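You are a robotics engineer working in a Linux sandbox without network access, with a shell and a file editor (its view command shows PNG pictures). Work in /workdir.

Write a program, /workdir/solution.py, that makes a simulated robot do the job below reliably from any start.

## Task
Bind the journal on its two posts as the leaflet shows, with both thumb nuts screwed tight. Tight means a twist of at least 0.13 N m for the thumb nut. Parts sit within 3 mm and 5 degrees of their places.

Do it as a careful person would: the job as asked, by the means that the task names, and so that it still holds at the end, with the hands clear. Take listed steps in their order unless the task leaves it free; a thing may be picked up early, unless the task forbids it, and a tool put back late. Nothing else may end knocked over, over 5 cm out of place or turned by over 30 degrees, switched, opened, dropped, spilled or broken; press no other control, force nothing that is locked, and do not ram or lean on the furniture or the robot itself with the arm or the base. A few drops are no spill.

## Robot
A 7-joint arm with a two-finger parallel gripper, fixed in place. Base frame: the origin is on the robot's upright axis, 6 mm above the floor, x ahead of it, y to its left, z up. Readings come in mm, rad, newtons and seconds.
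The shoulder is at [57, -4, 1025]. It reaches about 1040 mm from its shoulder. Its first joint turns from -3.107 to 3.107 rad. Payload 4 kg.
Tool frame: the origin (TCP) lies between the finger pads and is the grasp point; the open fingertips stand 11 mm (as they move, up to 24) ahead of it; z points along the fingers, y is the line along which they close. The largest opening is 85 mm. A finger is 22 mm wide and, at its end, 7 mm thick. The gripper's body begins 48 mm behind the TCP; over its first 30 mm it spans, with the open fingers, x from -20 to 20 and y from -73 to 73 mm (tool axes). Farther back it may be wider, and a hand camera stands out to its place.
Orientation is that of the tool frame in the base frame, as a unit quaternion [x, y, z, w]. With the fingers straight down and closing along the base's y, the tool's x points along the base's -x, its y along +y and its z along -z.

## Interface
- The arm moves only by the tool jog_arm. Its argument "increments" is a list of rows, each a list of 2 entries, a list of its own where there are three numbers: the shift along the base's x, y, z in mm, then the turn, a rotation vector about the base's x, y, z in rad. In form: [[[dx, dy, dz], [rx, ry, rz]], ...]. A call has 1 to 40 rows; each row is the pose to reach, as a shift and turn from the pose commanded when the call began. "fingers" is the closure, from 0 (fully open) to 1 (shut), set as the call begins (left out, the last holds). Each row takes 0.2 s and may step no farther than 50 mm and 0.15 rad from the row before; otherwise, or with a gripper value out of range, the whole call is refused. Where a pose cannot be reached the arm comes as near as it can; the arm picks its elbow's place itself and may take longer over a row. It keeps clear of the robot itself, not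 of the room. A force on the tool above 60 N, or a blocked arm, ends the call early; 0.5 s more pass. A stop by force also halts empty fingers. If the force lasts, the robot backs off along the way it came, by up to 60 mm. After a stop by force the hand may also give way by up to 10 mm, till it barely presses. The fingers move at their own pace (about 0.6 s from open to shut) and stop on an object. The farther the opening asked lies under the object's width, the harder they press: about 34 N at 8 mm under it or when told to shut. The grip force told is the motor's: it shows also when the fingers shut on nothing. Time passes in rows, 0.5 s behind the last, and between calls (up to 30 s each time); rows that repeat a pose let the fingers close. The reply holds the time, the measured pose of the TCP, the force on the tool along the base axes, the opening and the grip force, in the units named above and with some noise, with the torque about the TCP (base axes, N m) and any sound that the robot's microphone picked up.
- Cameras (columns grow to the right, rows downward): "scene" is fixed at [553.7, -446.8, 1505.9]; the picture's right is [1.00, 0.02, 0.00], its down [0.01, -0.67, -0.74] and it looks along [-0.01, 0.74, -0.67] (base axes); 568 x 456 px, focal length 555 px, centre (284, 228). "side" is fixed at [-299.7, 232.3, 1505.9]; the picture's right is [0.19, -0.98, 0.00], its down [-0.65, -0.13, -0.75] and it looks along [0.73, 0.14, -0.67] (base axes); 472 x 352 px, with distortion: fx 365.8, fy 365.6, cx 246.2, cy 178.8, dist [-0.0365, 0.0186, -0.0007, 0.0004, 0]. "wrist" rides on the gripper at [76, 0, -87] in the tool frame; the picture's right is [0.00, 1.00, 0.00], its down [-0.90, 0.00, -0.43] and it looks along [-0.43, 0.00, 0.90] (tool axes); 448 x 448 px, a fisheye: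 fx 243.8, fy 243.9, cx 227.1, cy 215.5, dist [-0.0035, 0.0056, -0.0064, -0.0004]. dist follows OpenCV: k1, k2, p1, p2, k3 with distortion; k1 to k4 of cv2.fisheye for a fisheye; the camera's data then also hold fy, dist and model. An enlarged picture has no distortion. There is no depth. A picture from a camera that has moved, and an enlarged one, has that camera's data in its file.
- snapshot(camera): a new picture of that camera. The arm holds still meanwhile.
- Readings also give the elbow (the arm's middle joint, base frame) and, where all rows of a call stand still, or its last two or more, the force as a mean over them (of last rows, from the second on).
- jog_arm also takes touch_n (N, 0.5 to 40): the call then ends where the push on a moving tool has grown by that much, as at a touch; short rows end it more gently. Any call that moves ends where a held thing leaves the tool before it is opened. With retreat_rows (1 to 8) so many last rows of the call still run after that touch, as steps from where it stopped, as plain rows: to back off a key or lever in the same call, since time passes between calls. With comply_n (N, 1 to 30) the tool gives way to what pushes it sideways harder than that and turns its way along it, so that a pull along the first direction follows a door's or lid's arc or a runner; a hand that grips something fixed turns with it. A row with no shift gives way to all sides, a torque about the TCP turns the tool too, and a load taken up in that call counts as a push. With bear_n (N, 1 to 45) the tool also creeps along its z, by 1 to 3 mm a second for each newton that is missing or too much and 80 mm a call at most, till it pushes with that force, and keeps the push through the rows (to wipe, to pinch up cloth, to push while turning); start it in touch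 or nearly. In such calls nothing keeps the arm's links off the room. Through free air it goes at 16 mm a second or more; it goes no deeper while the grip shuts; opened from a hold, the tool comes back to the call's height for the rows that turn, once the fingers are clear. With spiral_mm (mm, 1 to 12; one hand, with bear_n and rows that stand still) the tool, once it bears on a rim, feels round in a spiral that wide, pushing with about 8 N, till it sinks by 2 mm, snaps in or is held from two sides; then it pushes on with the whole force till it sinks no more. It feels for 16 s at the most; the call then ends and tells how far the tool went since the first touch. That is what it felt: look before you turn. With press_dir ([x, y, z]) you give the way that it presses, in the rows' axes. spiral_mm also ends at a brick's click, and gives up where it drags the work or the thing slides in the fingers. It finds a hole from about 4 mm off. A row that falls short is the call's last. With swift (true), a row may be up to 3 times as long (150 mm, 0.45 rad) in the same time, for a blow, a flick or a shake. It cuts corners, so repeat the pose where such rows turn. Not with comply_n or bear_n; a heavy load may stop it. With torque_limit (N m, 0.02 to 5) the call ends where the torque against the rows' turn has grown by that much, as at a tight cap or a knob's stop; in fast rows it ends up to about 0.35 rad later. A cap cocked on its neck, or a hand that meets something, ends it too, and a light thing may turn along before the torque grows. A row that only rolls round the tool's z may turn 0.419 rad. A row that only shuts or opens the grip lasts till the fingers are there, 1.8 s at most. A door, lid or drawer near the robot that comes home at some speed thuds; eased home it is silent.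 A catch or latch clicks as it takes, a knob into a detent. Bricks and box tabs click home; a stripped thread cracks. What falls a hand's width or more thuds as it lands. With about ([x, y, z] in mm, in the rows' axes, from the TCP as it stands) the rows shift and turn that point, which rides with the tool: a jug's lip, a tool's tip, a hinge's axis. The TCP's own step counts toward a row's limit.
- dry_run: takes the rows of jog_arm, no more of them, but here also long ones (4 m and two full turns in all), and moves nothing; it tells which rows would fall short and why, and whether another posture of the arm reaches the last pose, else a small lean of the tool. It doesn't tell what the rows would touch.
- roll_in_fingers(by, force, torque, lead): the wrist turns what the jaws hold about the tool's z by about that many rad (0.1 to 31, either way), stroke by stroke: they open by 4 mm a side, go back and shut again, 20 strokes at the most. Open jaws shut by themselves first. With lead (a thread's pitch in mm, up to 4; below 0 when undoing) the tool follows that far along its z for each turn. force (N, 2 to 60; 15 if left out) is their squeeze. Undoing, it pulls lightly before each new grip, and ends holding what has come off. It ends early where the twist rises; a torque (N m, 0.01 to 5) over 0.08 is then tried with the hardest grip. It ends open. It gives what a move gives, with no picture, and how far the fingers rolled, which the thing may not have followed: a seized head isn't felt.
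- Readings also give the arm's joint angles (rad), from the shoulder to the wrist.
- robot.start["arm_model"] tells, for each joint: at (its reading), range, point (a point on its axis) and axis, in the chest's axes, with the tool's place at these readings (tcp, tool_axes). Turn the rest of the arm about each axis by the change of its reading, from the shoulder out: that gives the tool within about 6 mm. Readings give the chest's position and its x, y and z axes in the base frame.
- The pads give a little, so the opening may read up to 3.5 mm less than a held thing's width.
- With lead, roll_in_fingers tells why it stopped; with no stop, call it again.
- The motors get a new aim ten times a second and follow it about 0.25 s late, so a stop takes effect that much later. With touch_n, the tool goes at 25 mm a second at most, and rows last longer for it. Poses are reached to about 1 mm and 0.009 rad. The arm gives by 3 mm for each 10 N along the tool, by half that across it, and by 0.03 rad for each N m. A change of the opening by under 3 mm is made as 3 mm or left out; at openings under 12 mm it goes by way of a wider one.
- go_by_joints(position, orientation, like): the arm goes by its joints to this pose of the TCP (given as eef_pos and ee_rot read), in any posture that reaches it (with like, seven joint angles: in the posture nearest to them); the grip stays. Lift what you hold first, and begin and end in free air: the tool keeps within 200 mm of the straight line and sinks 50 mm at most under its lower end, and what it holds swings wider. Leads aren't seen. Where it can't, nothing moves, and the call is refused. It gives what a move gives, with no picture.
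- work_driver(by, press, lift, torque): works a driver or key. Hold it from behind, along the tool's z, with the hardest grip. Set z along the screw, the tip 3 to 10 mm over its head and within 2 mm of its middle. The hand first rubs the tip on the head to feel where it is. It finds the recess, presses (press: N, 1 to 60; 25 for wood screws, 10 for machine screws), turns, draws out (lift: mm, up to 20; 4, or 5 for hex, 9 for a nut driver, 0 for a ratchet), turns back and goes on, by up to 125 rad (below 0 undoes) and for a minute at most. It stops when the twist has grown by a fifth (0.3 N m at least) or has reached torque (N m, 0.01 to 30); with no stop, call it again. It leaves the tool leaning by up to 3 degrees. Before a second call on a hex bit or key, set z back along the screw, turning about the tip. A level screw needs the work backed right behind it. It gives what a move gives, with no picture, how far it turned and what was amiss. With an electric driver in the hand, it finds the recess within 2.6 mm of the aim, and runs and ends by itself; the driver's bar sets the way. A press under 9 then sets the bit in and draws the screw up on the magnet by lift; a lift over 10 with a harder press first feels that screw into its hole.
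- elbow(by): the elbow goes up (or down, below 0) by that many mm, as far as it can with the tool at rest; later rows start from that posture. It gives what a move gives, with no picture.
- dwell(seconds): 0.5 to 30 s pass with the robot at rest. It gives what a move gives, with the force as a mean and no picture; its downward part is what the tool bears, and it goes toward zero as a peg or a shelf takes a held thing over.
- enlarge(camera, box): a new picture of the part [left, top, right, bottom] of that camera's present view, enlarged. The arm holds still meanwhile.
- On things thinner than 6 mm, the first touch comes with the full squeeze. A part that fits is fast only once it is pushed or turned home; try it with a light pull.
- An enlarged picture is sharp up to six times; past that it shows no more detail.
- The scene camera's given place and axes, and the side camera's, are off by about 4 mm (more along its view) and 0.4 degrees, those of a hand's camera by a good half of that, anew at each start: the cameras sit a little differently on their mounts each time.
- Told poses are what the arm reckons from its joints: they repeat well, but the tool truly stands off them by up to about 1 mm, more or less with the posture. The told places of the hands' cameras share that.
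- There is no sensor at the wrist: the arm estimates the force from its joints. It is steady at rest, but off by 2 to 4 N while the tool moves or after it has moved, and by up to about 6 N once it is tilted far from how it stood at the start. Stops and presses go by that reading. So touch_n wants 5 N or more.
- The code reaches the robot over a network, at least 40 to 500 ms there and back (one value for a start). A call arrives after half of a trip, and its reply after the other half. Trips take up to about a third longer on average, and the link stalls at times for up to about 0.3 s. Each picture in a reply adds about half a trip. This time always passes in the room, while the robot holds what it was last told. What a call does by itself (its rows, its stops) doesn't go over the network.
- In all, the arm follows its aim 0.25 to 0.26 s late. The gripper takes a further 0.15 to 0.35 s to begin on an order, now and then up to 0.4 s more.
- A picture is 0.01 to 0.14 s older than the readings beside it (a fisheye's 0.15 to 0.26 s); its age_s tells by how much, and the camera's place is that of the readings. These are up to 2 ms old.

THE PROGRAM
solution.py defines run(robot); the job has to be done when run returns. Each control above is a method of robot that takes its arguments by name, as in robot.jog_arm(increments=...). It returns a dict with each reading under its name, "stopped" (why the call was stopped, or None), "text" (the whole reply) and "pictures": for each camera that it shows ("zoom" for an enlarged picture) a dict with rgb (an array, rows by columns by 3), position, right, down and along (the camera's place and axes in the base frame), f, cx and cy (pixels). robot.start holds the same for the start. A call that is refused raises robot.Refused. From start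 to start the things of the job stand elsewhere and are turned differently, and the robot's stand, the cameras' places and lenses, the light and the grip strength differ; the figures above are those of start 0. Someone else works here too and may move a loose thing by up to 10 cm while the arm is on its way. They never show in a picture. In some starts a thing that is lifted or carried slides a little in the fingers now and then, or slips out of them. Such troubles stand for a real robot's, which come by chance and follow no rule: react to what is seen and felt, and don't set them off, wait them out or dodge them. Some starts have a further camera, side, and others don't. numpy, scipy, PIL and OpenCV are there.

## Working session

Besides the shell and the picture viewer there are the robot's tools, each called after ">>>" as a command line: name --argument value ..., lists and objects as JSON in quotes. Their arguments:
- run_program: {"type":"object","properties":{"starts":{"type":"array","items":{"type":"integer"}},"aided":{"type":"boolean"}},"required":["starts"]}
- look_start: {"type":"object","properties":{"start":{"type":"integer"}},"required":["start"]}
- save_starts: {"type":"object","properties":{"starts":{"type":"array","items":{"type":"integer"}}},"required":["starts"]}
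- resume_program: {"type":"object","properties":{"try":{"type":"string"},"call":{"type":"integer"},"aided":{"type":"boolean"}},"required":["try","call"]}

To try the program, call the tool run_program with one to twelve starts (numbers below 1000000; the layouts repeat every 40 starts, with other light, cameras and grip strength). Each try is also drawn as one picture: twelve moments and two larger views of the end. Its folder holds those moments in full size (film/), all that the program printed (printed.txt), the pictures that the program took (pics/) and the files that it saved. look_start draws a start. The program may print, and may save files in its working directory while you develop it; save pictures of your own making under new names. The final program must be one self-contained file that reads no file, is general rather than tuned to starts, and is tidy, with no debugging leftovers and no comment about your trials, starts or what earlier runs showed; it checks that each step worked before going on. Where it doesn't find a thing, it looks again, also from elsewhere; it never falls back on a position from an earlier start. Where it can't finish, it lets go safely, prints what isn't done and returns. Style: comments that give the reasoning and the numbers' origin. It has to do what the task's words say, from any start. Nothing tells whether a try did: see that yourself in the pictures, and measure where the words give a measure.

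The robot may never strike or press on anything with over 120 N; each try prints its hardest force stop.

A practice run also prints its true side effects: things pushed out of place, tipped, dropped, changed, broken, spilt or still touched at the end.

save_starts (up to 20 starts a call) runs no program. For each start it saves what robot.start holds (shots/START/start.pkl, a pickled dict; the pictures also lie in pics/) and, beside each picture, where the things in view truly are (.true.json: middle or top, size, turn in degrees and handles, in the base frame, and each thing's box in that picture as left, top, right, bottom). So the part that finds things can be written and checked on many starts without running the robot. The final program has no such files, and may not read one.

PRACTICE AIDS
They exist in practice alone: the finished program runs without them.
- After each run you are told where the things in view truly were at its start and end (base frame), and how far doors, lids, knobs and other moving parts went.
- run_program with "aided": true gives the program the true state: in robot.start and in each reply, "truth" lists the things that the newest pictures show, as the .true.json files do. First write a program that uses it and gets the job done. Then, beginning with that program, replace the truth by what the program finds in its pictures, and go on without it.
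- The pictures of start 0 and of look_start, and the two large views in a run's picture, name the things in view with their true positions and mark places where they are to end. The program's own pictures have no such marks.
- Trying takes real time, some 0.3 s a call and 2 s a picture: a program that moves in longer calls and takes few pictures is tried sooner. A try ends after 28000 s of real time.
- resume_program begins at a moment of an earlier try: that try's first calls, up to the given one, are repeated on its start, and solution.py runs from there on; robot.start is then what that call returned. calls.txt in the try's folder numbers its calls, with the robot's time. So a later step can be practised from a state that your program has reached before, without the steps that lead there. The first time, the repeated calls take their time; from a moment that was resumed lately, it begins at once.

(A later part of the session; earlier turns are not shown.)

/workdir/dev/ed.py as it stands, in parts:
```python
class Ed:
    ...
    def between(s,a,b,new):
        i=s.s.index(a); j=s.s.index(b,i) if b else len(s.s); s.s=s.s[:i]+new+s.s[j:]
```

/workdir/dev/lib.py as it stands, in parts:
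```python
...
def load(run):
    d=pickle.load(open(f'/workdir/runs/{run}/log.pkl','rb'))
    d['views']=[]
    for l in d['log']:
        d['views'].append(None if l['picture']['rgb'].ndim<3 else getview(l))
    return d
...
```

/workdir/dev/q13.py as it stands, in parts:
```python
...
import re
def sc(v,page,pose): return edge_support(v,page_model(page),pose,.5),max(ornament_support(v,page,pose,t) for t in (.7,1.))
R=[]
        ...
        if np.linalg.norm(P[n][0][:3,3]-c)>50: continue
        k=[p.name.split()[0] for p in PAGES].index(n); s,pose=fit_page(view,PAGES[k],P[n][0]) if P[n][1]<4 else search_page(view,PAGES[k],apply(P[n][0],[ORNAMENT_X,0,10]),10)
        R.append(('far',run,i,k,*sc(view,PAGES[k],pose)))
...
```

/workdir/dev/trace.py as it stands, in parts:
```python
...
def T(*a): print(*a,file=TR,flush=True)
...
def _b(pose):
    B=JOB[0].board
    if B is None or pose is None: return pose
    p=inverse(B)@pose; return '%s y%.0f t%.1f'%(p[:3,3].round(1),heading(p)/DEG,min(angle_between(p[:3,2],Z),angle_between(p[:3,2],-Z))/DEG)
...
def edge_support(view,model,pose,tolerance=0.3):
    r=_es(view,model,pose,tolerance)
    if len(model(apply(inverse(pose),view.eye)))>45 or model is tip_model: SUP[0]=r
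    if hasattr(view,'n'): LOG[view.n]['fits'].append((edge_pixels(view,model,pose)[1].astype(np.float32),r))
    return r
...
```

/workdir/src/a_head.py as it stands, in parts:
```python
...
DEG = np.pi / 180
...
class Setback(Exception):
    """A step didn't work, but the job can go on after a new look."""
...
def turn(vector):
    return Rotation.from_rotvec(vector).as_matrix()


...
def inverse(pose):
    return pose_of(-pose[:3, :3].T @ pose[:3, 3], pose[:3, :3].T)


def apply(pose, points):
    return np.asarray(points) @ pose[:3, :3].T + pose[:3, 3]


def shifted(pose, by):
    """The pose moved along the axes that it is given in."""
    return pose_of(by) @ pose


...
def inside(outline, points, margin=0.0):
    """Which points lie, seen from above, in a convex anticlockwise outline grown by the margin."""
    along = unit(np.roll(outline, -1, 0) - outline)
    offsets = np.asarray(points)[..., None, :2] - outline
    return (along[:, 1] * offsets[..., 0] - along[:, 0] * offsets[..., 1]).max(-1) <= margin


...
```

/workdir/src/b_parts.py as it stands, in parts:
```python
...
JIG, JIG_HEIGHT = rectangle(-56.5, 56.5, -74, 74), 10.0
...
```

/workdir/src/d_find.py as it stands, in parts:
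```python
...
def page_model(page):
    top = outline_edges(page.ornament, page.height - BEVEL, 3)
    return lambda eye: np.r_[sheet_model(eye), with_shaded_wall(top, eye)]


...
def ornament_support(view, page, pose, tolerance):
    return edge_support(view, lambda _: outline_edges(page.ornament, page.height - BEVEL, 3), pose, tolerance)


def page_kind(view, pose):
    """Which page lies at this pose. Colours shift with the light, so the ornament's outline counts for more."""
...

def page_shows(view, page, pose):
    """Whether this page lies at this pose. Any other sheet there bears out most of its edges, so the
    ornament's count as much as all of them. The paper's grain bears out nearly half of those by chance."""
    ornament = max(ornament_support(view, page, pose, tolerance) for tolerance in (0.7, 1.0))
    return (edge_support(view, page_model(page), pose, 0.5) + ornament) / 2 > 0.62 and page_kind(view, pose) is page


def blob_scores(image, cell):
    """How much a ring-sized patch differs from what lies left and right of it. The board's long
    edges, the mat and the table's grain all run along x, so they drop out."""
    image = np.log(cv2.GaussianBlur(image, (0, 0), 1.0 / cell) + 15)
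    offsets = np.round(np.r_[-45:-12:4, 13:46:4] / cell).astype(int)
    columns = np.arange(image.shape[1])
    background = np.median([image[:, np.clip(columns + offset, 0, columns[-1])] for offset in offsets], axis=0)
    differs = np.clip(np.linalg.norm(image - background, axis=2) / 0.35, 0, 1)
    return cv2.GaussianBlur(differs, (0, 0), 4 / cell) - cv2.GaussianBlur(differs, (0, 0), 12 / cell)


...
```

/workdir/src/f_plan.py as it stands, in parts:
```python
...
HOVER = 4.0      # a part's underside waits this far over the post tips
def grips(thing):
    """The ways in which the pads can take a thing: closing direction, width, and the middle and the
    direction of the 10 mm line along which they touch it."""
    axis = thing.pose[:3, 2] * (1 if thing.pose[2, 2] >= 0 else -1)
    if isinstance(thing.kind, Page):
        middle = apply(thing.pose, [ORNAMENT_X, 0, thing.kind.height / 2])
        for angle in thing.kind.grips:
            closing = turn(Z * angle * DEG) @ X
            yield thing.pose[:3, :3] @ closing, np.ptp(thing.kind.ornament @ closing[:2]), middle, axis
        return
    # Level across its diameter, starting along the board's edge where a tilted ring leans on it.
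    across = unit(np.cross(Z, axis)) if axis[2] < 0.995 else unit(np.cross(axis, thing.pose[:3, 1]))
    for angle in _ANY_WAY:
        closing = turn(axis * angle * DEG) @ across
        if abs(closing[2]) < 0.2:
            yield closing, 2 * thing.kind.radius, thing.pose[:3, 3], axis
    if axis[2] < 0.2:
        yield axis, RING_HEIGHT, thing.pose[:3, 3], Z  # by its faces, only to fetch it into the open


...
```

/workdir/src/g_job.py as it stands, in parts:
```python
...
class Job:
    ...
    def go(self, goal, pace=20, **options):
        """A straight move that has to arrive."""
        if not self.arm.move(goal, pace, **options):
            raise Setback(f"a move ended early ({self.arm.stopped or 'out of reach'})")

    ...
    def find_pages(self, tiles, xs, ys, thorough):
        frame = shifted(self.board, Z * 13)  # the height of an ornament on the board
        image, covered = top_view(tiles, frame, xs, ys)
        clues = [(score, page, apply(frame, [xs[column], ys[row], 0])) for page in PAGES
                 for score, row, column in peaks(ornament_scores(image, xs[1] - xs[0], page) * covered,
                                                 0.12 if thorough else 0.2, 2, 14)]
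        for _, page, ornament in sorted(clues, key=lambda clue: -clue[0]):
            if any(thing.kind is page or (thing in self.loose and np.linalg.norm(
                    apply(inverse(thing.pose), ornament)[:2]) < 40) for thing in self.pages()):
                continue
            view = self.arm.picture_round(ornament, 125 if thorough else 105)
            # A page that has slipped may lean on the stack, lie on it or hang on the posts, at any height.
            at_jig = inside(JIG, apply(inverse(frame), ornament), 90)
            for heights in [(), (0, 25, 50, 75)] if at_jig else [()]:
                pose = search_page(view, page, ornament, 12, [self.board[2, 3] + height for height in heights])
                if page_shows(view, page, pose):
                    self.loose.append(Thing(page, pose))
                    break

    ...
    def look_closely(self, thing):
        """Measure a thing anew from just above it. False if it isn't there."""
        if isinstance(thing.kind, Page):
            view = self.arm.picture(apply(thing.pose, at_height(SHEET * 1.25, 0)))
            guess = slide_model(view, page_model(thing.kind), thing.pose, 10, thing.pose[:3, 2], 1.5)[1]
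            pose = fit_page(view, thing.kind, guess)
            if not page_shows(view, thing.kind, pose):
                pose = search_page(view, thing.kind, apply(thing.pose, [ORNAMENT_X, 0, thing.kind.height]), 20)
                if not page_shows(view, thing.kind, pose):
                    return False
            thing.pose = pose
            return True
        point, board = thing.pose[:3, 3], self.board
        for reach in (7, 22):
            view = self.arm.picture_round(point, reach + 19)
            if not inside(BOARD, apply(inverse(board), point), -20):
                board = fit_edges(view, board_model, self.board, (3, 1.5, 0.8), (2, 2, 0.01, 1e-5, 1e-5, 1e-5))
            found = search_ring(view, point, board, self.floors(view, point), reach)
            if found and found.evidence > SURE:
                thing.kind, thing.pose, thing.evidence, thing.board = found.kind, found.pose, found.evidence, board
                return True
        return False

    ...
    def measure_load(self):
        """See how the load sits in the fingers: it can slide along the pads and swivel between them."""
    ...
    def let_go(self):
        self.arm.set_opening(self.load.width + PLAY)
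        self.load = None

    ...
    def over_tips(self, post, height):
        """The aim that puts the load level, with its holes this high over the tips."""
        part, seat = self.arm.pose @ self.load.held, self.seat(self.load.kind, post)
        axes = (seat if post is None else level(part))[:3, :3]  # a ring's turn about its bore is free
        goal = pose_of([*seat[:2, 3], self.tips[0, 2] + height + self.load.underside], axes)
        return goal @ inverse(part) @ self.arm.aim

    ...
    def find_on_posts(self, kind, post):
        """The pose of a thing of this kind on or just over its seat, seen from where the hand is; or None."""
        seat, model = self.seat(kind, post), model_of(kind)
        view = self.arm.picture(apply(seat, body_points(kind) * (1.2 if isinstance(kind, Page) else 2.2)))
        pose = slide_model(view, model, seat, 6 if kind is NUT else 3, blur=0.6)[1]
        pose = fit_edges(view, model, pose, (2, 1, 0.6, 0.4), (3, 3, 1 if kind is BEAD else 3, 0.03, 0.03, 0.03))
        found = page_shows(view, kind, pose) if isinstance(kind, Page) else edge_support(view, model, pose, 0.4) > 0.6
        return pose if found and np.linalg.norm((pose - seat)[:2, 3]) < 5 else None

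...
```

View /tmp/a.png

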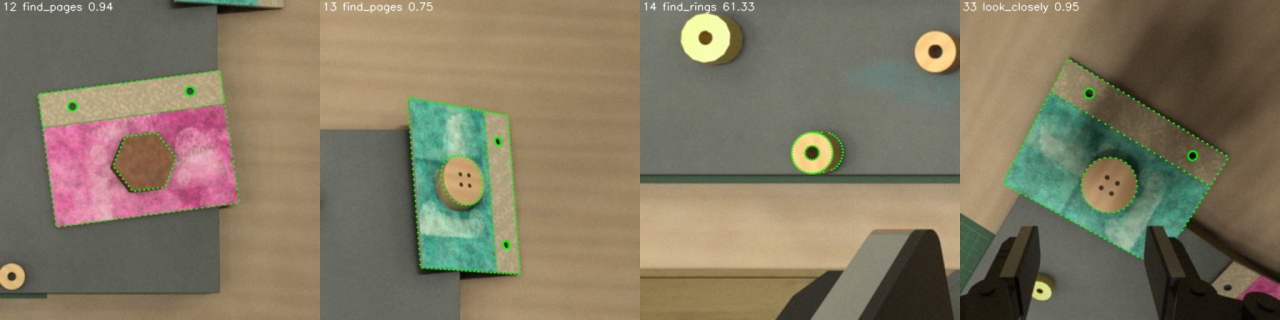

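```bash
cd /workdir && sed -i 's/for t in (.7,1.))/for t in (.7,1.,1.6))/; s/s,pose=fit_page/pose=fit_page/' dev/q13.py && python3 -m dev.q13
```

```text
close 023_start14 241 page 5 0.92 0.69 0.80
close 021_start4 168 page 5 0.87 0.77 0.82
close 023_start23 204 page 5 0.90 0.75 0.82
close 023_start9 224 page 5 0.91 0.75 0.83
close 023_start20 209 page 5 0.77 0.90 0.83
close 021_start6 248 page 5 0.85 0.83 0.84
close 023_start22 273 page 5 0.86 0.83 0.84
close 021_start1 196 page 5 0.91 0.79 0.85
close 023_start21 254 page 5 0.91 0.85 0.88
seat 027_start19 36 page 5 0.57 0.26 0.42
seat 027_start8 180 page 4 0.56 0.32 0.44
seat 027_start3 458 page 0 0.58 0.39 0.49
seat 027_start4 42 page 3 0.56 0.53 0.55
seat 027_start14 42 page 1 0.62 0.58 0.60
seat 021_start12 222 page 5 0.77 0.79 0.78
seat 023_start18 167 page 3 0.78 0.83 0.81
seat 021_start1 204 page 5 0.77 0.85 0.81
seat 021_start3 185 page 3 0.74 0.90 0.82
far 023_start23 31 page 5 0.83 0.56 0.69
far 023_start8 41 page 5 0.84 0.65 0.75
far 021_start10 38 page 5 0.77 0.73 0.75
far 021_start16 13 page 0 0.76 0.75 0.75
far 023_start17 31 page 5 0.82 0.69 0.75
far 021_start11 38 page 5 0.88 0.63 0.76
far 023_start18 13 page 3 0.86 0.67 0.76
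far 021_start3 34 page 5 0.82 0.73 0.77
far 021_start1 36 page 5 0.87 0.69 0.78
```

View /tmp/b.png

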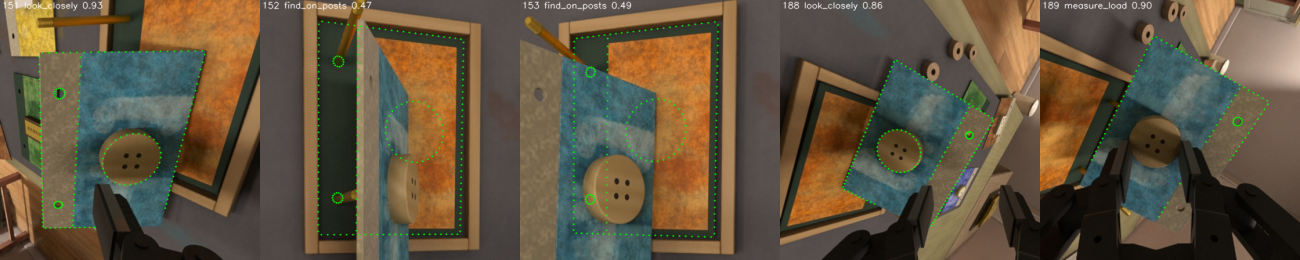

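```bash
cd /workdir && python3 - <<'EOF'
from dev.ed import Ed
with Ed('src/d_find.py') as e:
    e.between('def page_shows(','def blob_scores(','''def near_jig(board, point):
    """Whether a page with its middle or its ornament at this point can be touching the jig."""
    return inside(JIG, apply(inverse(board), point), 90)


def page_shows(view, page, pose, board):
    """Whether this page lies at this pose. At the jig, the sheet below may bear out most of its edges,
    and the paper's grain nearly half of its ornament's, so more is asked there."""
    support = edge_support(view, page_model(page), pose, 0.5)
    ornament = max(ornament_support(view, page, pose, tolerance) for tolerance in (0.7, 1.0))
    return (support > 0.58 and page_kind(view, pose) is page
            and (support + ornament > 1.25 or not near_jig(board, pose[:3, 3])))


''')
with Ed('src/g_job.py') as e:
    e.rep('''            at_jig = inside(JIG, apply(inverse(frame), ornament), 90)
''','')
    e.rep('if at_jig else','if near_jig(self.board, ornament) else')
    e.rep('page_shows(view, page, pose)','page_shows(view, page, pose, self.board)')
    e.s=e.s.replace('page_shows(view, thing.kind, pose)','page_shows(view, thing.kind, pose, self.board)')
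    e.rep('''        found = page_shows(view, kind, pose) if isinstance(kind, Page) else edge_support(view, model, pose, 0.4) > 0.6
''','''        found = (page_shows(view, kind, pose, self.board) if isinstance(kind, Page)
                 else edge_support(view, model, pose, 0.4) > 0.6)
''')
with Ed('src/f_plan.py') as e:
    e.rep('''            closing = turn(Z * angle * DEG) @ X
            yield thing.pose[:3, :3] @ closing, np.ptp(thing.kind.ornament @ closing[:2]), middle, axis
''','''            across = turn(Z * angle * DEG) @ X
            closing = thing.pose[:3, :3] @ across
            if abs(closing[2]) < 0.55:  # else the lower finger would come down on the ornament
                yield closing, np.ptp(thing.kind.ornament @ across[:2]), middle, axis
''')
EOF
cat > dev/e11.py <<'EOF'


# ---- experiment: the whole job, with parts let go on the way as a slip would
import random as _rnd
MAXTIME=3600; MAXSET=30
_lu=Job.line_up; DROPS=[]
def line_up(s,post):
    n=len(s.bound); r=_rnd.Random(int(s.board[0,3]*7)*100+n)
    if n not in DROPS and r.random()<(0.6 if post is None else 0.6 if n>15 else 0.25):
        DROPS.append(n)
        a,d=r.uniform(0,6.28),r.choice((r.uniform(0,4),r.uniform(5,90),r.uniform(5,40)))
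        s.measure_load(); s.go(shifted(s.over_tips(post,HOVER+2),[d*np.cos(a),d*np.sin(a),0]),15)
        T('DROP at',_b(s.arm.pose@s.load.held)); s.let_go(); raise Setback('dev drop')
    return _lu(s,post)
Job.line_up=line_up
EOF
./build.sh dev/trace.py && python3 dev/mock.py | tail -3 && ./build.sh dev/trace.py dev/e11.py
```

```text
1883 solution.py
The journal is bound and both nuts are tight.
1036.4000000000003 [('teal', 6), ('brown', 19), ('yellow', 32), ('pink', 45), ('blue', 58), ('front', 71), ('spacer', 37), ('spacer', 37), ('spacer', 50), ('spacer', 24), ('spacer', 50), ('spacer', 11), ('spacer', 63), ('spacer', 11), ('spacer', 24), ('spacer', 63), ('thumb', 76), ('thumb', 76)]
1898 solution.py
```

>>> run_program --starts '[59,62,54,42,45,47,44,48]'

```text
start 59: the program ran to its end; ended at 2080 s after 1416 calls; force stops 0; side effects: none; picture: runs/028_start59/film.png
truly, at the start (base frame, mm): teal journal page middle [592.0, -348.0, 765.0], turned -71.0 degrees; spacer bead middle [346.0, 55.0, 764.0], turned -167.0 degrees; spacer bead middle [316.0, -65.0, 764.0], turned 100.0 degrees; brown journal page middle [316.0, 378.0, 764.0], turned 159.0 degrees; spacer bead middle [280.0, 28.0, 746.0], turned -51.0 degrees; spacer bead middle [327.0, 18.0, 764.0], turned 6.0 degrees; yellow journal page middle [523.0, 171.0, 765.0], turned -86.0 degrees; spacer bead middle [335.0, -29.0, 764.0], turned -79.0 degrees; spacer bead middle [442.0, -185.0, 764.0], turned -91.0 degrees; pink journal page middle [387.0, -305.0, 765.0], turned -91.0 degrees; spacer bead middle [491.0, -106.0, 764.0], turned 92.0 degrees; spacer bead middle [655.0, -221.0, 746.0], turned 82.0 degrees; blue journal page middle [518.0, 300.0, 765.0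], turned -87.0 degrees; spacer bead middle [527.0, -225.0, 764.0], turned 123.0 degrees; spacer bead middle [504.0, -138.0, 764.0], turned 110.0 degrees; front cover middle [342.0, 147.0, 765.0], turned 102.0 degrees
truly, at the end (base frame, mm): teal journal page middle [453.0, -2.0, 768.0], turned -88.0 degrees; spacer bead middle [493.0, 35.0, 770.0], turned -170.0 degrees; spacer bead middle [494.0, 35.0, 796.0], turned 96.0 degrees; brown journal page middle [453.0, -2.0, 781.0], turned -88.0 degrees; spacer bead middle [410.0, 33.0, 809.0], turned -52.0 degrees; spacer bead middle [410.0, 32.0, 783.0], turned 2.0 degrees; yellow journal page middle [454.0, -2.0, 794.0], turned -88.0 degrees; spacer bead middle [410.0, 32.0, 770.0], turned -62.0 degrees; spacer bead middle [494.0, 35.0, 809.0], turned -4.0 degrees; pink journal page middle [454.0, -1.0, 807.0], turned -88.0 degrees; spacer bead middle [410.0, 32.0, 796.0], turned 85.0 degrees; spacer bead middle [494.0, 35.0, 822.0], turned 111.0 degrees; blue journal page middle [453.0, -2.0, 820.0], turned -89.0 degrees; spacer bead middle [410.0, 33.0, 822.0], turned -179.0 degrees; spacer bead middle [494.0, 35.0, 783.0], turned 126.0 degrees; front cover middle [453.0, -2.0, 833.0], turned -89.0 degrees
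Part 2: dev drop.
Part 3: dev drop.
Part 4: dev drop.
Part 7: dev drop.
Part 9: dev drop.
Part 12: dev drop.
Part 13: dev drop.
Part 14: dev drop.
Part 16: dev drop.
Part 17: dev drop.
The journal is bound and both nuts are tight.

start 62: the program ran to its end; ended at 2185 s after 1048 calls; force stops 0; side effects: none; picture: runs/028_start62/film.png
truly, at the start (base frame, mm): teal journal page middle [513.0, -376.0, 761.0], turned -90.0 degrees; spacer bead middle [283.0, 0.0, 741.0], turned 158.0 degrees; spacer bead middle [264.0, -322.0, 741.0], turned 175.0 degrees; brown journal page middle [390.0, 272.0, 761.0], turned 154.0 degrees; spacer bead middle [308.0, -156.0, 759.0], turned 157.0 degrees; spacer bead middle [445.0, -242.0, 759.0], turned 80.0 degrees; yellow journal page middle [537.0, 93.0, 761.0], turned -91.0 degrees; spacer bead middle [268.0, -265.0, 741.0], turned -105.0 degrees; spacer bead middle [316.0, -113.0, 759.0], turned 99.0 degrees; pink journal page middle [380.0, -373.0, 761.0], turned -7.0 degrees; spacer bead middle [481.0, -179.0, 759.0], turned 87.0 degrees; spacer bead middle [354.0, -30.0, 759.0], turned -32.0 degrees; blue journal page middle [543.0, 223.0, 761.0], turned -92.0 degrees; spacer bead middle [312.0, -61.0, 759.0], turned -97.0 degrees; spacer bead middle [551.0, -183.0, 759.0], turned 87.0 degrees; front cover middle [383.0, 101.0, 760.0], turned -95.0 degrees
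truly, at the end (base frame, mm): teal journal page middle [450.0, -72.0, 764.0], turned -94.0 degrees; spacer bead middle [495.0, -40.0, 804.0], turned 157.0 degrees; spacer bead middle [495.0, -40.0, 817.0], turned -120.0 degrees; brown journal page middle [450.0, -72.0, 776.0], turned -94.0 degrees; spacer bead middle [495.0, -40.0, 791.0], turned -170.0 degrees; spacer bead middle [411.0, -33.0, 804.0], turned 112.0 degrees; yellow journal page middle [450.0, -72.0, 789.0], turned -94.0 degrees; spacer bead middle [412.0, -34.0, 817.0], turned -86.0 degrees; spacer bead middle [494.0, -40.0, 778.0], turned 127.0 degrees; pink journal page middle [451.0, -72.0, 802.0], turned -94.0 degrees; spacer bead middle [411.0, -34.0, 765.0], turned 106.0 degrees; spacer bead middle [494.0, -40.0, 765.0], turned -42.0 degrees; blue journal page middle [450.0, -72.0, 815.0], turned -95.0 degrees; spacer bead middle [411.0, -34.0, 778.0], turned -107.0 degrees; spacer bead middle [411.0, -33.0, 791.0], turned 124.0 degrees; front cover middle [450.0, -72.0, 828.0], turned -95.0 degrees
Part 2: dev drop.
Part 4: dev drop.
Part 5: dev drop.
Part 7: dev drop.
Part 7: a move ended early (stopped in row 4: the held thing left the tool; the commanded pose is now the measured one).
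Part 10: dev drop.
Part 13: a move ended early (stopped in row 3: the held thing left the tool; the commanded pose is now the measured one).
Part 13: dev drop.
Part 13: a move ended early (stopped in row 5: the held thing left the tool; the commanded pose is now the measured one).
Part 14: dev drop.
Part 15: dev drop.
Part 18: dev drop.
The journal is bound and both nuts are tight.

start 54: the program ran to its end; ended at 1548 s after 851 calls; force stops 0; side effects: none; picture: runs/028_start54/film.png
truly, at the start (base frame, mm): teal journal page middle [533.0, -458.0, 764.0], turned 96.0 degrees; spacer bead middle [362.0, -288.0, 763.0], turned 73.0 degrees; spacer bead middle [315.0, -282.0, 763.0], turned -13.0 degrees; brown journal page middle [347.0, 230.0, 764.0], turned 180.0 degrees; spacer bead middle [426.0, -332.0, 763.0], turned -85.0 degrees; spacer bead middle [349.0, -250.0, 763.0], turned -22.0 degrees; yellow journal page middle [548.0, 41.0, 764.0], turned -90.0 degrees; spacer bead middle [414.0, -299.0, 763.0], turned 176.0 degrees; spacer bead middle [366.0, -131.0, 763.0], turned 83.0 degrees; pink journal page middle [375.0, -423.0, 764.0], turned -95.0 degrees; spacer bead middle [495.0, -232.0, 763.0], turned 88.0 degrees; spacer bead middle [330.0, -188.0, 763.0], turned -6.0 degrees; blue journal page middle [553.0, 171.0, 764.0], turned -91.0 degrees; spacer bead middle [337.0, -343.0, 763.0], turned 143.0 degrees; spacer bead middle [565.0, -235.0, 763.0], turned 88.0 degrees; front cover middle [370.0, 55.0, 764.0], turned 113.0 degrees
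truly, at the end (base frame, mm): teal journal page middle [463.0, -126.0, 767.0], turned -94.0 degrees; spacer bead middle [424.0, -87.0, 807.0], turned 100.0 degrees; spacer bead middle [424.0, -88.0, 820.0], turned 17.0 degrees; brown journal page middle [463.0, -126.0, 780.0], turned -94.0 degrees; spacer bead middle [508.0, -93.0, 807.0], turned -55.0 degrees; spacer bead middle [424.0, -87.0, 795.0], turned 7.0 degrees; yellow journal page middle [464.0, -125.0, 793.0], turned -94.0 degrees; spacer bead middle [508.0, -93.0, 795.0], turned -156.0 degrees; spacer bead middle [424.0, -88.0, 769.0], turned 98.0 degrees; pink journal page middle [464.0, -126.0, 806.0], turned -94.0 degrees; spacer bead middle [507.0, -93.0, 769.0], turned 97.0 degrees; spacer bead middle [424.0, -87.0, 782.0], turned 9.0 degrees; blue journal page middle [463.0, -126.0, 819.0], turned -94.0 degrees; spacer bead middle [508.0, -94.0, 820.0], turned -172.0 degrees; spacer bead middle [508.0, -93.0, 782.0], turned 100.0 degrees; front cover middle [463.0, -126.0, 831.0], turned -94.0 degrees
Part 4: dev drop.
Part 7: dev drop.
Part 10: dev drop.
Part 16: dev drop.
Part 17: dev drop.
Part 18: dev drop.
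The journal is bound and both nuts are tight.

start 42: the program ran to its end; ended at 1215 s after 716 calls; force stops 0; side effects: none; picture: runs/028_start42/film.png
truly, at the start (base frame, mm): teal journal page middle [745.0, 156.0, 762.0], turned 130.0 degrees; spacer bead middle [439.0, 124.0, 761.0], turned -59.0 degrees; spacer bead middle [645.0, 256.0, 761.0], turned 132.0 degrees; brown journal page middle [132.0, 523.0, 762.0], turned -50.0 degrees; spacer bead middle [378.0, 144.0, 761.0], turned 52.0 degrees; spacer bead middle [403.0, 210.0, 761.0], turned -174.0 degrees; yellow journal page middle [334.0, 529.0, 762.0], turned -46.0 degrees; spacer bead middle [466.0, 175.0, 761.0], turned 99.0 degrees; spacer bead middle [293.0, 293.0, 761.0], turned -7.0 degrees; pink journal page middle [598.0, 73.0, 762.0], turned 83.0 degrees; spacer bead middle [486.0, 296.0, 761.0], turned 132.0 degrees; spacer bead middle [441.0, 256.0, 761.0], turned -99.0 degrees; blue journal page middle [247.0, 626.0, 762.0], turned -47.0 degrees; spacer bead middle [545.0, 190.0, 761.0], turned 121.0 degrees; spacer bead middle [538.0, 343.0, 761.0], turned 132.0 degrees; front cover middle [194.0, 388.0, 762.0], turned 68.0 degrees
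truly, at the end (base frame, mm): teal journal page middle [389.0, 351.0, 765.0], turned -50.0 degrees; spacer bead middle [334.0, 351.0, 819.0], turned -29.0 degrees; spacer bead middle [398.0, 405.0, 819.0], turned 160.0 degrees; brown journal page middle [389.0, 351.0, 778.0], turned -50.0 degrees; spacer bead middle [334.0, 351.0, 806.0], turned 88.0 degrees; spacer bead middle [397.0, 405.0, 780.0], turned -159.0 degrees; yellow journal page middle [389.0, 351.0, 791.0], turned -50.0 degrees; spacer bead middle [397.0, 405.0, 793.0], turned 130.0 degrees; spacer bead middle [334.0, 350.0, 780.0], turned -7.0 degrees; pink journal page middle [389.0, 351.0, 804.0], turned -50.0 degrees; spacer bead middle [397.0, 405.0, 767.0], turned 143.0 degrees; spacer bead middle [334.0, 350.0, 767.0], turned -79.0 degrees; blue journal page middle [389.0, 351.0, 817.0], turned -50.0 degrees; spacer bead middle [398.0, 405.0, 806.0], turned 161.0 degrees; spacer bead middle [334.0, 350.0, 793.0], turned 145.0 degrees; front cover middle [388.0, 351.0, 830.0], turned -50.0 degrees
Part 7: dev drop.
Part 10: the pink page isn't in the fingers as planned.
Part 10: dev drop.
Part 13: dev drop.
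Part 13: the blue page can't be threaded in this grip.
Part 16: dev drop.
Part 18: dev drop.
The journal is bound and both nuts are tight.

start 45: the program ran to its end; ended at 1323 s after 807 calls; force stops 0; side effects: none; picture: runs/028_start45/film.png
truly, at the start (base frame, mm): teal journal page middle [732.0, 190.0, 763.0], turned 36.0 degrees; spacer bead middle [385.0, 238.0, 761.0], turned 176.0 degrees; spacer bead middle [506.0, 124.0, 761.0], turned -144.0 degrees; brown journal page middle [157.0, 580.0, 763.0], turned -51.0 degrees; spacer bead middle [437.0, 149.0, 761.0], turned 45.0 degrees; spacer bead middle [420.0, 187.0, 761.0], turned -96.0 degrees; yellow journal page middle [404.0, 542.0, 763.0], turned -47.0 degrees; spacer bead middle [291.0, 325.0, 761.0], turned 91.0 degrees; spacer bead middle [549.0, 154.0, 761.0], turned -75.0 degrees; pink journal page middle [616.0, 65.0, 763.0], turned 133.0 degrees; spacer bead middle [534.0, 288.0, 761.0], turned -20.0 degrees; spacer bead middle [572.0, 233.0, 761.0], turned 61.0 degrees; blue journal page middle [318.0, 639.0, 763.0], turned -48.0 degrees; spacer bead middle [546.0, 199.0, 761.0], turned -11.0 degrees; spacer bead middle [607.0, 354.0, 761.0], turned 131.0 degrees; front cover middle [259.0, 470.0, 762.0], turned -115.0 degrees
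truly, at the end (base frame, mm): teal journal page middle [459.0, 363.0, 766.0], turned -50.0 degrees; spacer bead middle [468.0, 417.0, 767.0], turned -139.0 degrees; spacer bead middle [469.0, 418.0, 819.0], turned -117.0 degrees; brown journal page middle [459.0, 364.0, 779.0], turned -50.0 degrees; spacer bead middle [468.0, 418.0, 806.0], turned 78.0 degrees; spacer bead middle [468.0, 418.0, 793.0], turned -85.0 degrees; yellow journal page middle [458.0, 364.0, 791.0], turned -50.0 degrees; spacer bead middle [468.0, 417.0, 780.0], turned 75.0 degrees; spacer bead middle [404.0, 364.0, 819.0], turned -47.0 degrees; pink journal page middle [458.0, 364.0, 804.0], turned -50.0 degrees; spacer bead middle [403.0, 364.0, 767.0], turned -3.0 degrees; spacer bead middle [403.0, 364.0, 793.0], turned 92.0 degrees; blue journal page middle [459.0, 364.0, 817.0], turned -51.0 degrees; spacer bead middle [404.0, 365.0, 806.0], turned -21.0 degrees; spacer bead middle [403.0, 364.0, 780.0], turned 143.0 degrees; front cover middle [458.0, 364.0, 830.0], turned -50.0 degrees
Part 3: dev drop.
Part 4: dev drop.
Part 7: dev drop.
Part 10: dev drop.
Part 11: dev drop.
Part 13: dev drop.
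The journal is bound and both nuts are tight.

start 47: the program ran to its end; ended at 1708 s after 856 calls; force stops 0; side effects: none; picture: runs/028_start47/film.png
truly, at the start (base frame, mm): teal journal page middle [811.0, 75.0, 758.0], turned 59.0 degrees; spacer bead middle [500.0, 70.0, 757.0], turned -116.0 degrees; spacer bead middle [476.0, 160.0, 757.0], turned 141.0 degrees; brown journal page middle [219.0, 445.0, 758.0], turned -114.0 degrees; spacer bead middle [462.0, 86.0, 757.0], turned 98.0 degrees; spacer bead middle [641.0, 51.0, 757.0], turned 154.0 degrees; yellow journal page middle [456.0, 432.0, 758.0], turned -44.0 degrees; spacer bead middle [434.0, 138.0, 757.0], turned 63.0 degrees; spacer bead middle [528.0, 31.0, 757.0], turned -161.0 degrees; pink journal page middle [721.0, -100.0, 755.0], turned -169.0 degrees; spacer bead middle [616.0, 205.0, 757.0], turned 134.0 degrees; spacer bead middle [733.0, 145.0, 757.0], turned 110.0 degrees; blue journal page middle [365.0, 525.0, 758.0], turned -45.0 degrees; spacer bead middle [653.0, 92.0, 757.0], turned -112.0 degrees; spacer bead middle [667.0, 253.0, 757.0], turned 134.0 degrees; front cover middle [339.0, 299.0, 758.0], turned 94.0 degrees
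truly, at the end (base frame, mm): teal journal page middle [519.0, 256.0, 761.0], turned -47.0 degrees; spacer bead middle [525.0, 311.0, 789.0], turned -83.0 degrees; spacer bead middle [463.0, 254.0, 763.0], turned 151.0 degrees; brown journal page middle [518.0, 256.0, 774.0], turned -47.0 degrees; spacer bead middle [463.0, 254.0, 789.0], turned 110.0 degrees; spacer bead middle [525.0, 310.0, 801.0], turned -177.0 degrees; yellow journal page middle [518.0, 256.0, 787.0], turned -47.0 degrees; spacer bead middle [464.0, 254.0, 776.0], turned 75.0 degrees; spacer bead middle [463.0, 254.0, 801.0], turned -133.0 degrees; pink journal page middle [518.0, 256.0, 800.0], turned -48.0 degrees; spacer bead middle [525.0, 310.0, 763.0], turned 154.0 degrees; spacer bead middle [463.0, 254.0, 814.0], turned 128.0 degrees; blue journal page middle [518.0, 256.0, 813.0], turned -48.0 degrees; spacer bead middle [525.0, 310.0, 814.0], turned -93.0 degrees; spacer bead middle [525.0, 310.0, 776.0], turned 135.0 degrees; front cover middle [518.0, 256.0, 825.0], turned -48.0 degrees
Part 6: dev drop.
Part 10: dev drop.
Part 11: the spacer bead isn't in the fingers as planned.
Part 11: dev drop.
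Part 16: dev drop.
Part 17: dev drop.
Part 18: dev drop.
The journal is bound and both nuts are tight.

start 44: the program ran to its end; ended at 2905 s after 1734 calls; force stops 0; side effects: none; picture: runs/028_start44/film.png
truly, at the start (base frame, mm): teal journal page middle [772.0, 206.0, 759.0], turned 139.0 degrees; spacer bead middle [656.0, 232.0, 757.0], turned 30.0 degrees; spacer bead middle [534.0, 128.0, 757.0], turned 115.0 degrees; brown journal page middle [226.0, 524.0, 759.0], turned 58.0 degrees; spacer bead middle [369.0, 286.0, 739.0], turned 159.0 degrees; spacer bead middle [546.0, 92.0, 739.0], turned 110.0 degrees; yellow journal page middle [444.0, 571.0, 759.0], turned -46.0 degrees; spacer bead middle [489.0, 206.0, 757.0], turned 20.0 degrees; spacer bead middle [595.0, 179.0, 757.0], turned 16.0 degrees; pink journal page middle [694.0, 40.0, 757.0], turned -29.0 degrees; spacer bead middle [607.0, 319.0, 757.0], turned -44.0 degrees; spacer bead middle [516.0, 249.0, 757.0], turned 175.0 degrees; blue journal page middle [357.0, 667.0, 759.0], turned -47.0 degrees; spacer bead middle [438.0, 289.0, 757.0], turned -124.0 degrees; spacer bead middle [651.0, 387.0, 757.0], turned 132.0 degrees; front cover middle [346.0, 432.0, 758.0], turned 119.0 degrees
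truly, at the end (base frame, mm): teal journal page middle [479.0, 206.0, 772.0], turned -66.0 degrees; spacer bead middle [656.0, 232.0, 757.0], turned 30.0 degrees; spacer bead middle [534.0, 128.0, 757.0], turned 115.0 degrees; brown journal page middle [226.0, 524.0, 759.0], turned 58.0 degrees; spacer bead middle [499.0, 259.0, 799.0], turned 142.0 degrees; spacer bead middle [546.0, 92.0, 739.0], turned 110.0 degrees; yellow journal page middle [444.0, 571.0, 759.0], turned -46.0 degrees; spacer bead middle [488.0, 203.0, 759.0], turned 16.0 degrees; spacer bead middle [595.0, 179.0, 757.0], turned 16.0 degrees; pink journal page middle [694.0, 39.0, 756.0], turned -30.0 degrees; spacer bead middle [487.0, 254.0, 768.0], turned 179.0 degrees; spacer bead middle [501.0, 256.0, 779.0], turned 177.0 degrees; blue journal page middle [357.0, 667.0, 759.0], turned -47.0 degrees; spacer bead middle [426.0, 221.0, 765.0], turned -121.0 degrees; spacer bead middle [500.0, 257.0, 789.0], turned -177.0 degrees; front cover middle [346.0, 432.0, 758.0], turned 119.0 degrees
Part 1: dev drop.
Part 3: dev drop.
Part 3: there is no room to grip the spacer bead.
Part 3: there is no room to grip the spacer bead.
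Part 3: the spacer bead isn't in its place.
Part 3: the spacer bead isn't in its place.
Part 3: the spacer bead doesn't go on the posts.
Part 3: the spacer bead doesn't go on the posts.
Part 3: the posts' tips aren't to be seen.
Part 3: a move ended early (out of reach).
Part 3: a move ended early (out of reach).
Part 3: a move ended early (out of reach).
Part 3: a move ended early (out of reach).
Stopped, as the spacer bead couldn't be put on. Not done: spacer bead, brown page, spacer bead, spacer bead, yellow page, spacer bead, spacer bead, pink page, spacer bead, spacer bead, blue page, spacer bead, spacer bead, front cover, thumb nut, thumb nut.

start 48: the program ran to its end; ended at 1692 s after 1158 calls; force stops 0; side effects: none; picture: runs/028_start48/film.png
truly, at the start (base frame, mm): teal journal page middle [608.0, -305.0, 759.0], turned -32.0 degrees; spacer bead middle [277.0, 75.0, 740.0], turned -57.0 degrees; spacer bead middle [387.0, -57.0, 758.0], turned 31.0 degrees; brown journal page middle [328.0, 412.0, 759.0], turned 53.0 degrees; spacer bead middle [493.0, -160.0, 758.0], turned 145.0 degrees; spacer bead middle [318.0, -26.0, 758.0], turned 101.0 degrees; yellow journal page middle [532.0, 234.0, 759.0], turned -83.0 degrees; spacer bead middle [345.0, -122.0, 758.0], turned -94.0 degrees; spacer bead middle [611.0, -157.0, 758.0], turned 120.0 degrees; pink journal page middle [400.0, -280.0, 759.0], turned -52.0 degrees; spacer bead middle [486.0, -54.0, 758.0], turned 64.0 degrees; spacer bead middle [482.0, -107.0, 758.0], turned 35.0 degrees; blue journal page middle [520.0, 363.0, 759.0], turned -84.0 degrees; spacer bead middle [306.0, -74.0, 740.0], turned 136.0 degrees; spacer bead middle [583.0, -38.0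, 758.0], turned 95.0 degrees; front cover middle [322.0, 209.0, 759.0], turned 176.0 degrees
truly, at the end (base frame, mm): teal journal page middle [468.0, 59.0, 762.0], turned -85.0 degrees; spacer bead middle [507.0, 98.0, 790.0], turned -72.0 degrees; spacer bead middle [507.0, 99.0, 764.0], turned 65.0 degrees; brown journal page middle [468.0, 60.0, 775.0], turned -85.0 degrees; spacer bead middle [507.0, 98.0, 803.0], turned 174.0 degrees; spacer bead middle [424.0, 91.0, 790.0], turned 98.0 degrees; yellow journal page middle [468.0, 59.0, 788.0], turned -86.0 degrees; spacer bead middle [424.0, 91.0, 803.0], turned -47.0 degrees; spacer bead middle [424.0, 91.0, 816.0], turned 155.0 degrees; pink journal page middle [468.0, 60.0, 801.0], turned -85.0 degrees; spacer bead middle [423.0, 91.0, 764.0], turned 131.0 degrees; spacer bead middle [507.0, 98.0, 777.0], turned 66.0 degrees; blue journal page middle [469.0, 59.0, 814.0], turned -85.0 degrees; spacer bead middle [507.0, 98.0, 816.0], turned 177.0 degrees; spacer bead middle [423.0, 91.0, 777.0], turned 106.0 degrees; front cover middle [467.0, 59.0, 827.0], turned -86.0 degrees
Part 4: dev drop.
Part 7: dev drop.
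Part 8: dev drop.
Part 10: dev drop.
Part 11: dev drop.
Part 16: dev drop.
Part 17: dev drop.
Part 18: dev drop.
Stopped, as no thumb nut was found that can be gripped. Not done: thumb nut.
```

```bash
cd /workdir && grep -v -e '^find_rings' -e ^find_tips -e '^measure_load' runs/028_start44/trace.txt | sed -n '/==== 2/,$p' | grep -v "NOT THERE" | cut -c1-190 | head -70; echo; grep -v -e '^find_rings' -e ^find_tips -e '^measure_load' runs/028_start48/trace.txt | sed -n '/==== 17/,$p' | cut -c1-190
```

```text
add[c154 v97 1.0s] ==== 2 spacer bead done at 241 s, wall 259
plan_grasp[c154 v97 0.2s] [126.3  25.9  25.9] y105 t0.1 held [-0.01 -0.   20.89] sk0.0 direct True
look_closely[c156 v98 0.1s] spacer bead [126.   26.6   5. ] y-0 t0.2 e59 sup0.85 
plan_grasp[c156 v98 0.2s] [126.   26.6  25.9] y90 t0.2 held [ 0.01 -0.   20.91] sk0.0 direct True
pick[c161 v99 0.6s] open 17.5 q[-0.32  1.02  0.05]
DROP at [-41.8  35.6  91.8] y15 t0.5
!! Part 3: dev drop.
find_on_posts[c170 v102 0.0s] None sup0.26
find_on_posts[c173 v103 0.0s] None sup0.38
survey[c223 v150 39.1s] False 8 beads 2 nuts: pink [389.6 -99.4   1.4] y18 t14.0 e0; bead [105.5 103.8   5. ] y0 t0.2 e60; nut [184.4  31.8   5. ] y0 t0.1 e58; bead [223.4   2.8   5. ] y-0 t
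survey[c237 v162 3.1s] True 9 beads 2 nuts: pink [389.6 -99.4   1.4] y18 t14.0 e0; bead [105.5 103.8   5. ] y0 t0.2 e60; nut [184.4  31.8   5. ] y0 t0.1 e58; bead [223.4   2.8   5. ] y-0 t0.
take_stock[c237 v162 42.1s] 9 beads 2 nuts 6 pages
plan_grasp[c237 v162 0.7s] [-43.   29.4  37.2] y51 t28.5 held [-8.56  0.65 24.11] sk31.3 direct False
look_closely[c241 v163 0.8s] spacer bead [-41.1  31.3  11. ] y-0 t0.0 e36 sup0.13 
plan_grasp[c241 v163 0.7s] None
!! Part 3: there is no room to grip the spacer bead.
find_on_posts[c247 v164 0.0s] None sup0.30
find_on_posts[c250 v165 0.0s] None sup0.41
survey[c301 v213 36.9s] False 8 beads 2 nuts: pink [389.8 -99.2   1.7] y18 t14.0 e0; bead [105.6 104.1   5. ] y0 t0.2 e64; nut [184.5  32.1   5. ] y0 t0.1 e58; bead [223.5   3.2   5. ] y-0 t
look_closely[c382 v290 0.6s] spacer bead [-41.8  30.6  13. ] y30 t14.1 e33 sup0.14 
survey[c382 v290 38.4s] True 9 beads 2 nuts: pink [389.8 -99.2   1.7] y18 t14.0 e0; bead [105.6 104.1   5. ] y0 t0.2 e64; nut [184.5  32.1   5. ] y0 t0.1 e58; bead [223.5   3.2   5. ] y-0 t0
take_stock[c382 v290 75.4s] 9 beads 2 nuts 6 pages
plan_grasp[c382 v290 0.5s] [-44.2  23.   35.8] y56 t9.9 held [ 4.85  0.66 23.67] sk19.2 direct False
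look_closely[c391 v293 0.6s] spacer bead [-41.5  31.4  12.1] y29 t7.7 e27 sup0.14 
plan_grasp[c391 v293 0.7s] None
!! Part 3: there is no room to grip the spacer bead.
find_on_posts[c394 v294 0.0s] None sup0.25
find_on_posts[c397 v295 0.0s] None sup0.40
survey[c449 v344 34.9s] False 8 beads 2 nuts: pink [389.6 -99.2   1.3] y18 t14.0 e0; bead [105.5 103.9   5. ] y0 t0.2 e62; nut [184.3  32.1   5. ] y0 t0.1 e56; bead [223.2   3.1   5. ] y-0 t
look_closely[c525 v416 0.5s] spacer bead [-41.4  31.2  12.1] y1 t7.6 e42 sup0.15 
survey[c525 v416 38.4s] True 9 beads 2 nuts: pink [389.6 -99.2   1.3] y18 t14.0 e0; bead [105.5 103.9   5. ] y0 t0.2 e62; nut [184.3  32.1   5. ] y0 t0.1 e56; bead [223.2   3.1   5. ] y-0 t0
take_stock[c525 v416 73.3s] 9 beads 2 nuts 6 pages
plan_grasp[c525 v416 0.6s] None
plan_grasp[c525 v416 0.1s] [116.1 -88.7  25.9] y-15 t0.0 held [ 0.    0.   20.89] sk0.0 direct True
look_closely[c528 v417 0.1s] spacer bead [116.  -88.6   5. ] y0 t0.2 e65 sup0.15 
plan_grasp[c528 v417 0.1s] [116.  -88.6  25.9] y-15 t0.2 held [ 0.01  0.   20.9 ] sk0.0 direct True
pick[c533 v418 1.1s] open 17.5 q[ 0.05  1.56 -1.54]
find_on_posts[c546 v424 0.0s] None sup0.44
!! Part 3: the spacer bead isn't in its place.
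find_on_posts[c550 v425 0.0s] None sup0.50
find_on_posts[c553 v426 0.0s] None sup0.58
survey[c604 v474 32.6s] False 7 beads 2 nuts: pink [389.6 -99.1   1.7] y18 t14.0 e0; bead [105.5 104.1   5. ] y0 t0.2 e60; bead [223.3   3.2   5. ] y-0 t0.1 e59; nut [184.3  32.2   5. ] y0 t
survey[c684 v550 39.7s] True 7 beads 2 nuts: pink [389.6 -99.1   1.7] y18 t14.0 e0; bead [105.5 104.1   5. ] y0 t0.2 e60; bead [223.3   3.2   5. ] y-0 t0.1 e59; nut [184.3  32.2   5. ] y0 t0
survey[c781 v629 61.3s] True 7 beads 2 nuts: pink [389.6 -99.1   1.7] y18 t14.0 e0; bead [105.5 104.1   5. ] y0 t0.2 e60; bead [223.3   3.2   5. ] y-0 t0.1 e59; nut [184.3  32.2   5. ] y0 t0
take_stock[c781 v629 133.6s] 7 beads 2 nuts 6 pages
plan_grasp[c781 v629 0.2s] [105.5 104.   26. ] y-135 t0.2 held [ 0.   -0.01 20.92] sk0.0 direct True
look_closely[c784 v630 0.1s] spacer bead [105.3 104.3   5. ] y-0 t0.3 e61 sup0.12 
plan_grasp[c784 v630 0.2s] [105.3 104.2  25.9] y-135 t0.3 held [ 0.01 -0.   20.89] sk0.0 direct True
pick[c789 v631 0.6s] open 17.5 q[0.16 0.52 2.57]
  call 797 jog_arm {'touch_n': 6} eef_pos: [510.1, 448.7, 848.7] | contact_force: [1.0, 1.1, -0.6] | moment: [-0.22, 0.14, -0.1] | opening: 17.5 | stopped in row 6: TOUCH
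  call 802 jog_arm {'touch_n': 8.0} eef_pos: [510.0, 449.0, 802.7] | contact_force: [-0.5, 2.5, 2.7] | moment: [-0.51, -0.16, 0.05] | opening: 17.1 | stopped in row 7: TOUCH
  call 811 jog_arm {'touch_n': 6} eef_pos: [507.7, 447.0, 847.3] | contact_force: [-0.3, 1.6, -0.4] | moment: [-0.18, -0.09, -0.02] | opening: 17.1 | stopped in row 5: TOUCH
  call 814 jog_arm {'touch_n': 6} eef_pos: [506.5, 447.9, 847.8] | contact_force: [-0.8, 2.0, 0.7] | moment: [-0.3, -0.11, -0.01] | opening: 17.1 | stopped in row 6: TOUCH
find_on_posts[c822 v648 0.0s] None sup0.48
!! Part 3: the spacer bead isn't in its place.
find_on_posts[c827 v649 0.0s] None sup0.49
find_on_posts[c830 v650 0.0s] None sup0.46
survey[c882 v699 30.2s] False 6 beads 2 nuts: pink [389.7 -99.3   1.2] y18 t14.0 e0; nut [184.3  31.8   5. ] y0 t0.1 e56; bead [223.3   2.9   5. ] y-0 t0.1 e61; bead [ 129.2 -137.9    5. ] y
survey[c977 v782 51.1s] True 6 beads 2 nuts: pink [389.7 -99.3   1.2] y18 t14.0 e0; nut [184.3  31.8   5. ] y0 t0.1 e56; bead [223.3   2.9   5. ] y-0 t0.1 e61; bead [ 129.2 -137.9    5. ] y-
survey[c1059 v854 54.7s] True 6 beads 2 nuts: pink [389.7 -99.3   1.2] y18 t14.0 e0; nut [184.3  31.8   5. ] y0 t0.1 e56; bead [223.3   2.9   5. ] y-0 t0.1 e61; bead [ 129.2 -137.9    5. ] y
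take_stock[c1059 v854 136.0s] 6 beads 2 nuts 6 pages
plan_grasp[c1059 v854 0.2s] [ -10.6 -174.8    7.9] y90 t0.2 held [ 3.01  0.01 20.91] sk0.0 direct True
look_closely[c1062 v855 0.1s] spacer bead [ -11.5 -170.9  -13. ] y-0 t0.1 e39 sup0.14 
plan_grasp[c1062 v855 0.2s] [ -11.5 -173.9    7.9] y90 t0.1 held [ 3.   -0.   20.88] sk0.0 direct True
pick[c1067 v856 0.6s] open 17.5 q[0.65 1.95 0.6 ]
  call 1080 jog_arm {'touch_n': 6} eef_pos: [506.8, 447.1, 848.2] | contact_force: [0.6, 2.0, -1.6] | moment: [-0.3, -0.02, 0.05] | opening: 17.5 | stopped in row 6: TOUCH
  call 1083 jog_arm {'touch_n': 6} eef_pos: [506.3, 446.5, 848.9] | contact_force: [0.2, 3.6, 1.4] | moment: [-0.54, 0.1, -0.12] | opening: 17.5 | stopped in row 6: TOUCH
  call 1088 jog_arm {'touch_n': 8.0} eef_pos: [506.3, 445.6, 813.6] | contact_force: [0.6, 2.5, 1.9] | moment: [-0.35, 0.05, -0.05] | opening: 17.1 | stopped in row 6: TOUCH
  call 1099 jog_arm {'touch_n': 8.0} eef_pos: [505.9, 445.8, 813.3] | contact_force: [0.1, 1.4, 1.9] | moment: [-0.2, 0.09, 0.03] | opening: 17.1 | stopped in row 6: TOUCH
  call 1109 jog_arm {'touch_n': 6} eef_pos: [504.6, 446.3, 848.5] | contact_force: [0.7, 2.5, 2.7] | moment: [-0.48, 0.14, -0.04] | opening: 17.1 | stopped in row 7: TOUCH

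add[c848 v466 1.8s] ==== 17 thumb nut done at 1252 s, wall 3788
plan_grasp[c848 v466 0.4s] [243.3 173.7  11.3] y90 t0.0 held [-3.    0.   18.21] sk44.8 direct False
look_closely[c850 v467 0.2s] thumb nut [242.9 170.8  -7.2] y90 t41.2 e49 sup0.94 
plan_grasp[c850 v467 0.4s] [243.  173.8  11. ] y90 t0.0 held [-3.    0.   18.21] sk41.2 direct False
pick[c855 v468 1.1s] open 21.6 q[0.13 1.09 0.43]
plan_spot[c855 v468 0.2s] [179.7  73.3  28.1] y85 t15.0
set_down[c860 v468 0.3s] [180.   74.4   5. ] y-0 t0.0
plan_grasp[c860 v468 0.1s] [180.   74.4  25.8] y105 t0.0 held [-0.    0.   20.77] sk0.0 direct True
look_closely[c862 v469 0.1s] thumb nut [179.6  72.2   5. ] y-0 t0.0 e54 sup0.98 
plan_grasp[c862 v469 0.1s] [179.7  72.2  25.8] y105 t0.0 held [-0.    0.   20.78] sk0.0 direct True
pick[c867 v470 0.5s] open 20.9 q[0.07 1.6  0.63]
DROP at [-23.5  74.8  92.2] y30 t0.3
!! Part 18: dev drop.
find_on_posts[c877 v473 0.0s] None sup0.16
find_on_posts[c880 v474 0.0s] None sup0.24
survey[c901 v491 5.8s] False 0 beads 0 nuts: 
look_closely[c950 v534 3.3s] spacer bead [ 20.2 -80.3  42.2] y90 t60.3 e18 sup0.24 NOT THERE
look_closely[c954 v536 1.4s] spacer bead [-55.   46.9  16. ] y-0 t70.6 e14 sup0.24 NOT THERE
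survey[c954 v536 23.0s] True 0 beads 0 nuts: 
look_closely[c993 v571 7.0s] spacer bead [-56.8  67.1  13. ] y0 t70.8 e19 sup0.24 NOT THERE
look_closely[c996 v573 5.0s] thumb nut [-7.4 75.9 68.7] y-91 t89.9 e17 sup0.24 NOT THERE
look_closely[c1000 v575 2.2s] thumb nut [-7.4 75.9 68.7] y-91 t89.9 e17 sup0.24 NOT THERE
look_closely[c1004 v577 4.3s] spacer bead [42.9 64.4 14.9] y-86 t89.9 e15 sup0.24 NOT THERE
look_closely[c1008 v579 8.6s] spacer bead [42.9 64.4 14.9] y-86 t89.9 e15 sup0.24 NOT THERE
look_closely[c1011 v581 1.2s] thumb nut [-37.2 -43.2  76. ] y0 t0.2 e56 sup0.24 
survey[c1011 v581 49.5s] True 0 beads 0 nuts: 
take_stock[c1011 v581 78.2s] 0 beads 0 nuts 6 pages
survey[c1032 v598 5.6s] False 0 beads 0 nuts: 
look_closely[c1085 v645 3.4s] spacer bead [ 20.5 -80.   42.2] y90 t59.5 e18 sup0.24 NOT THERE
look_closely[c1088 v647 1.4s] thumb nut [-36.9 -43.   76.2] y-180 t0.9 e40 sup0.24 
look_closely[c1090 v648 0.1s] thumb nut [-36.6 -43.2  76. ] y-0 t0.0 e58 sup0.24 
look_closely[c1094 v650 1.4s] thumb nut [58.3 48.7 14.8] y-180 t71.0 e12 sup0.24 NOT THERE
survey[c1094 v650 26.9s] True 0 beads 0 nuts: 
look_closely[c1137 v688 6.1s] spacer bead [-56.7  67.3  13. ] y-0 t70.5 e19 sup0.24 NOT THERE
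look_closely[c1141 v690 5.7s] thumb nut [-7.2 76.1 68.7] y-91 t89.9 e19 sup0.24 NOT THERE
look_closely[c1145 v692 2.3s] thumb nut [-7.2 76.1 68.7] y-91 t89.9 e19 sup0.24 NOT THERE
survey[c1145 v692 35.9s] True 0 beads 0 nuts: 
take_stock[c1145 v692 68.4s] 0 beads 0 nuts 6 pages
!! Stopped, as no thumb nut was found that can be gripped. Not done: thumb nut.
wall 4335 s
```

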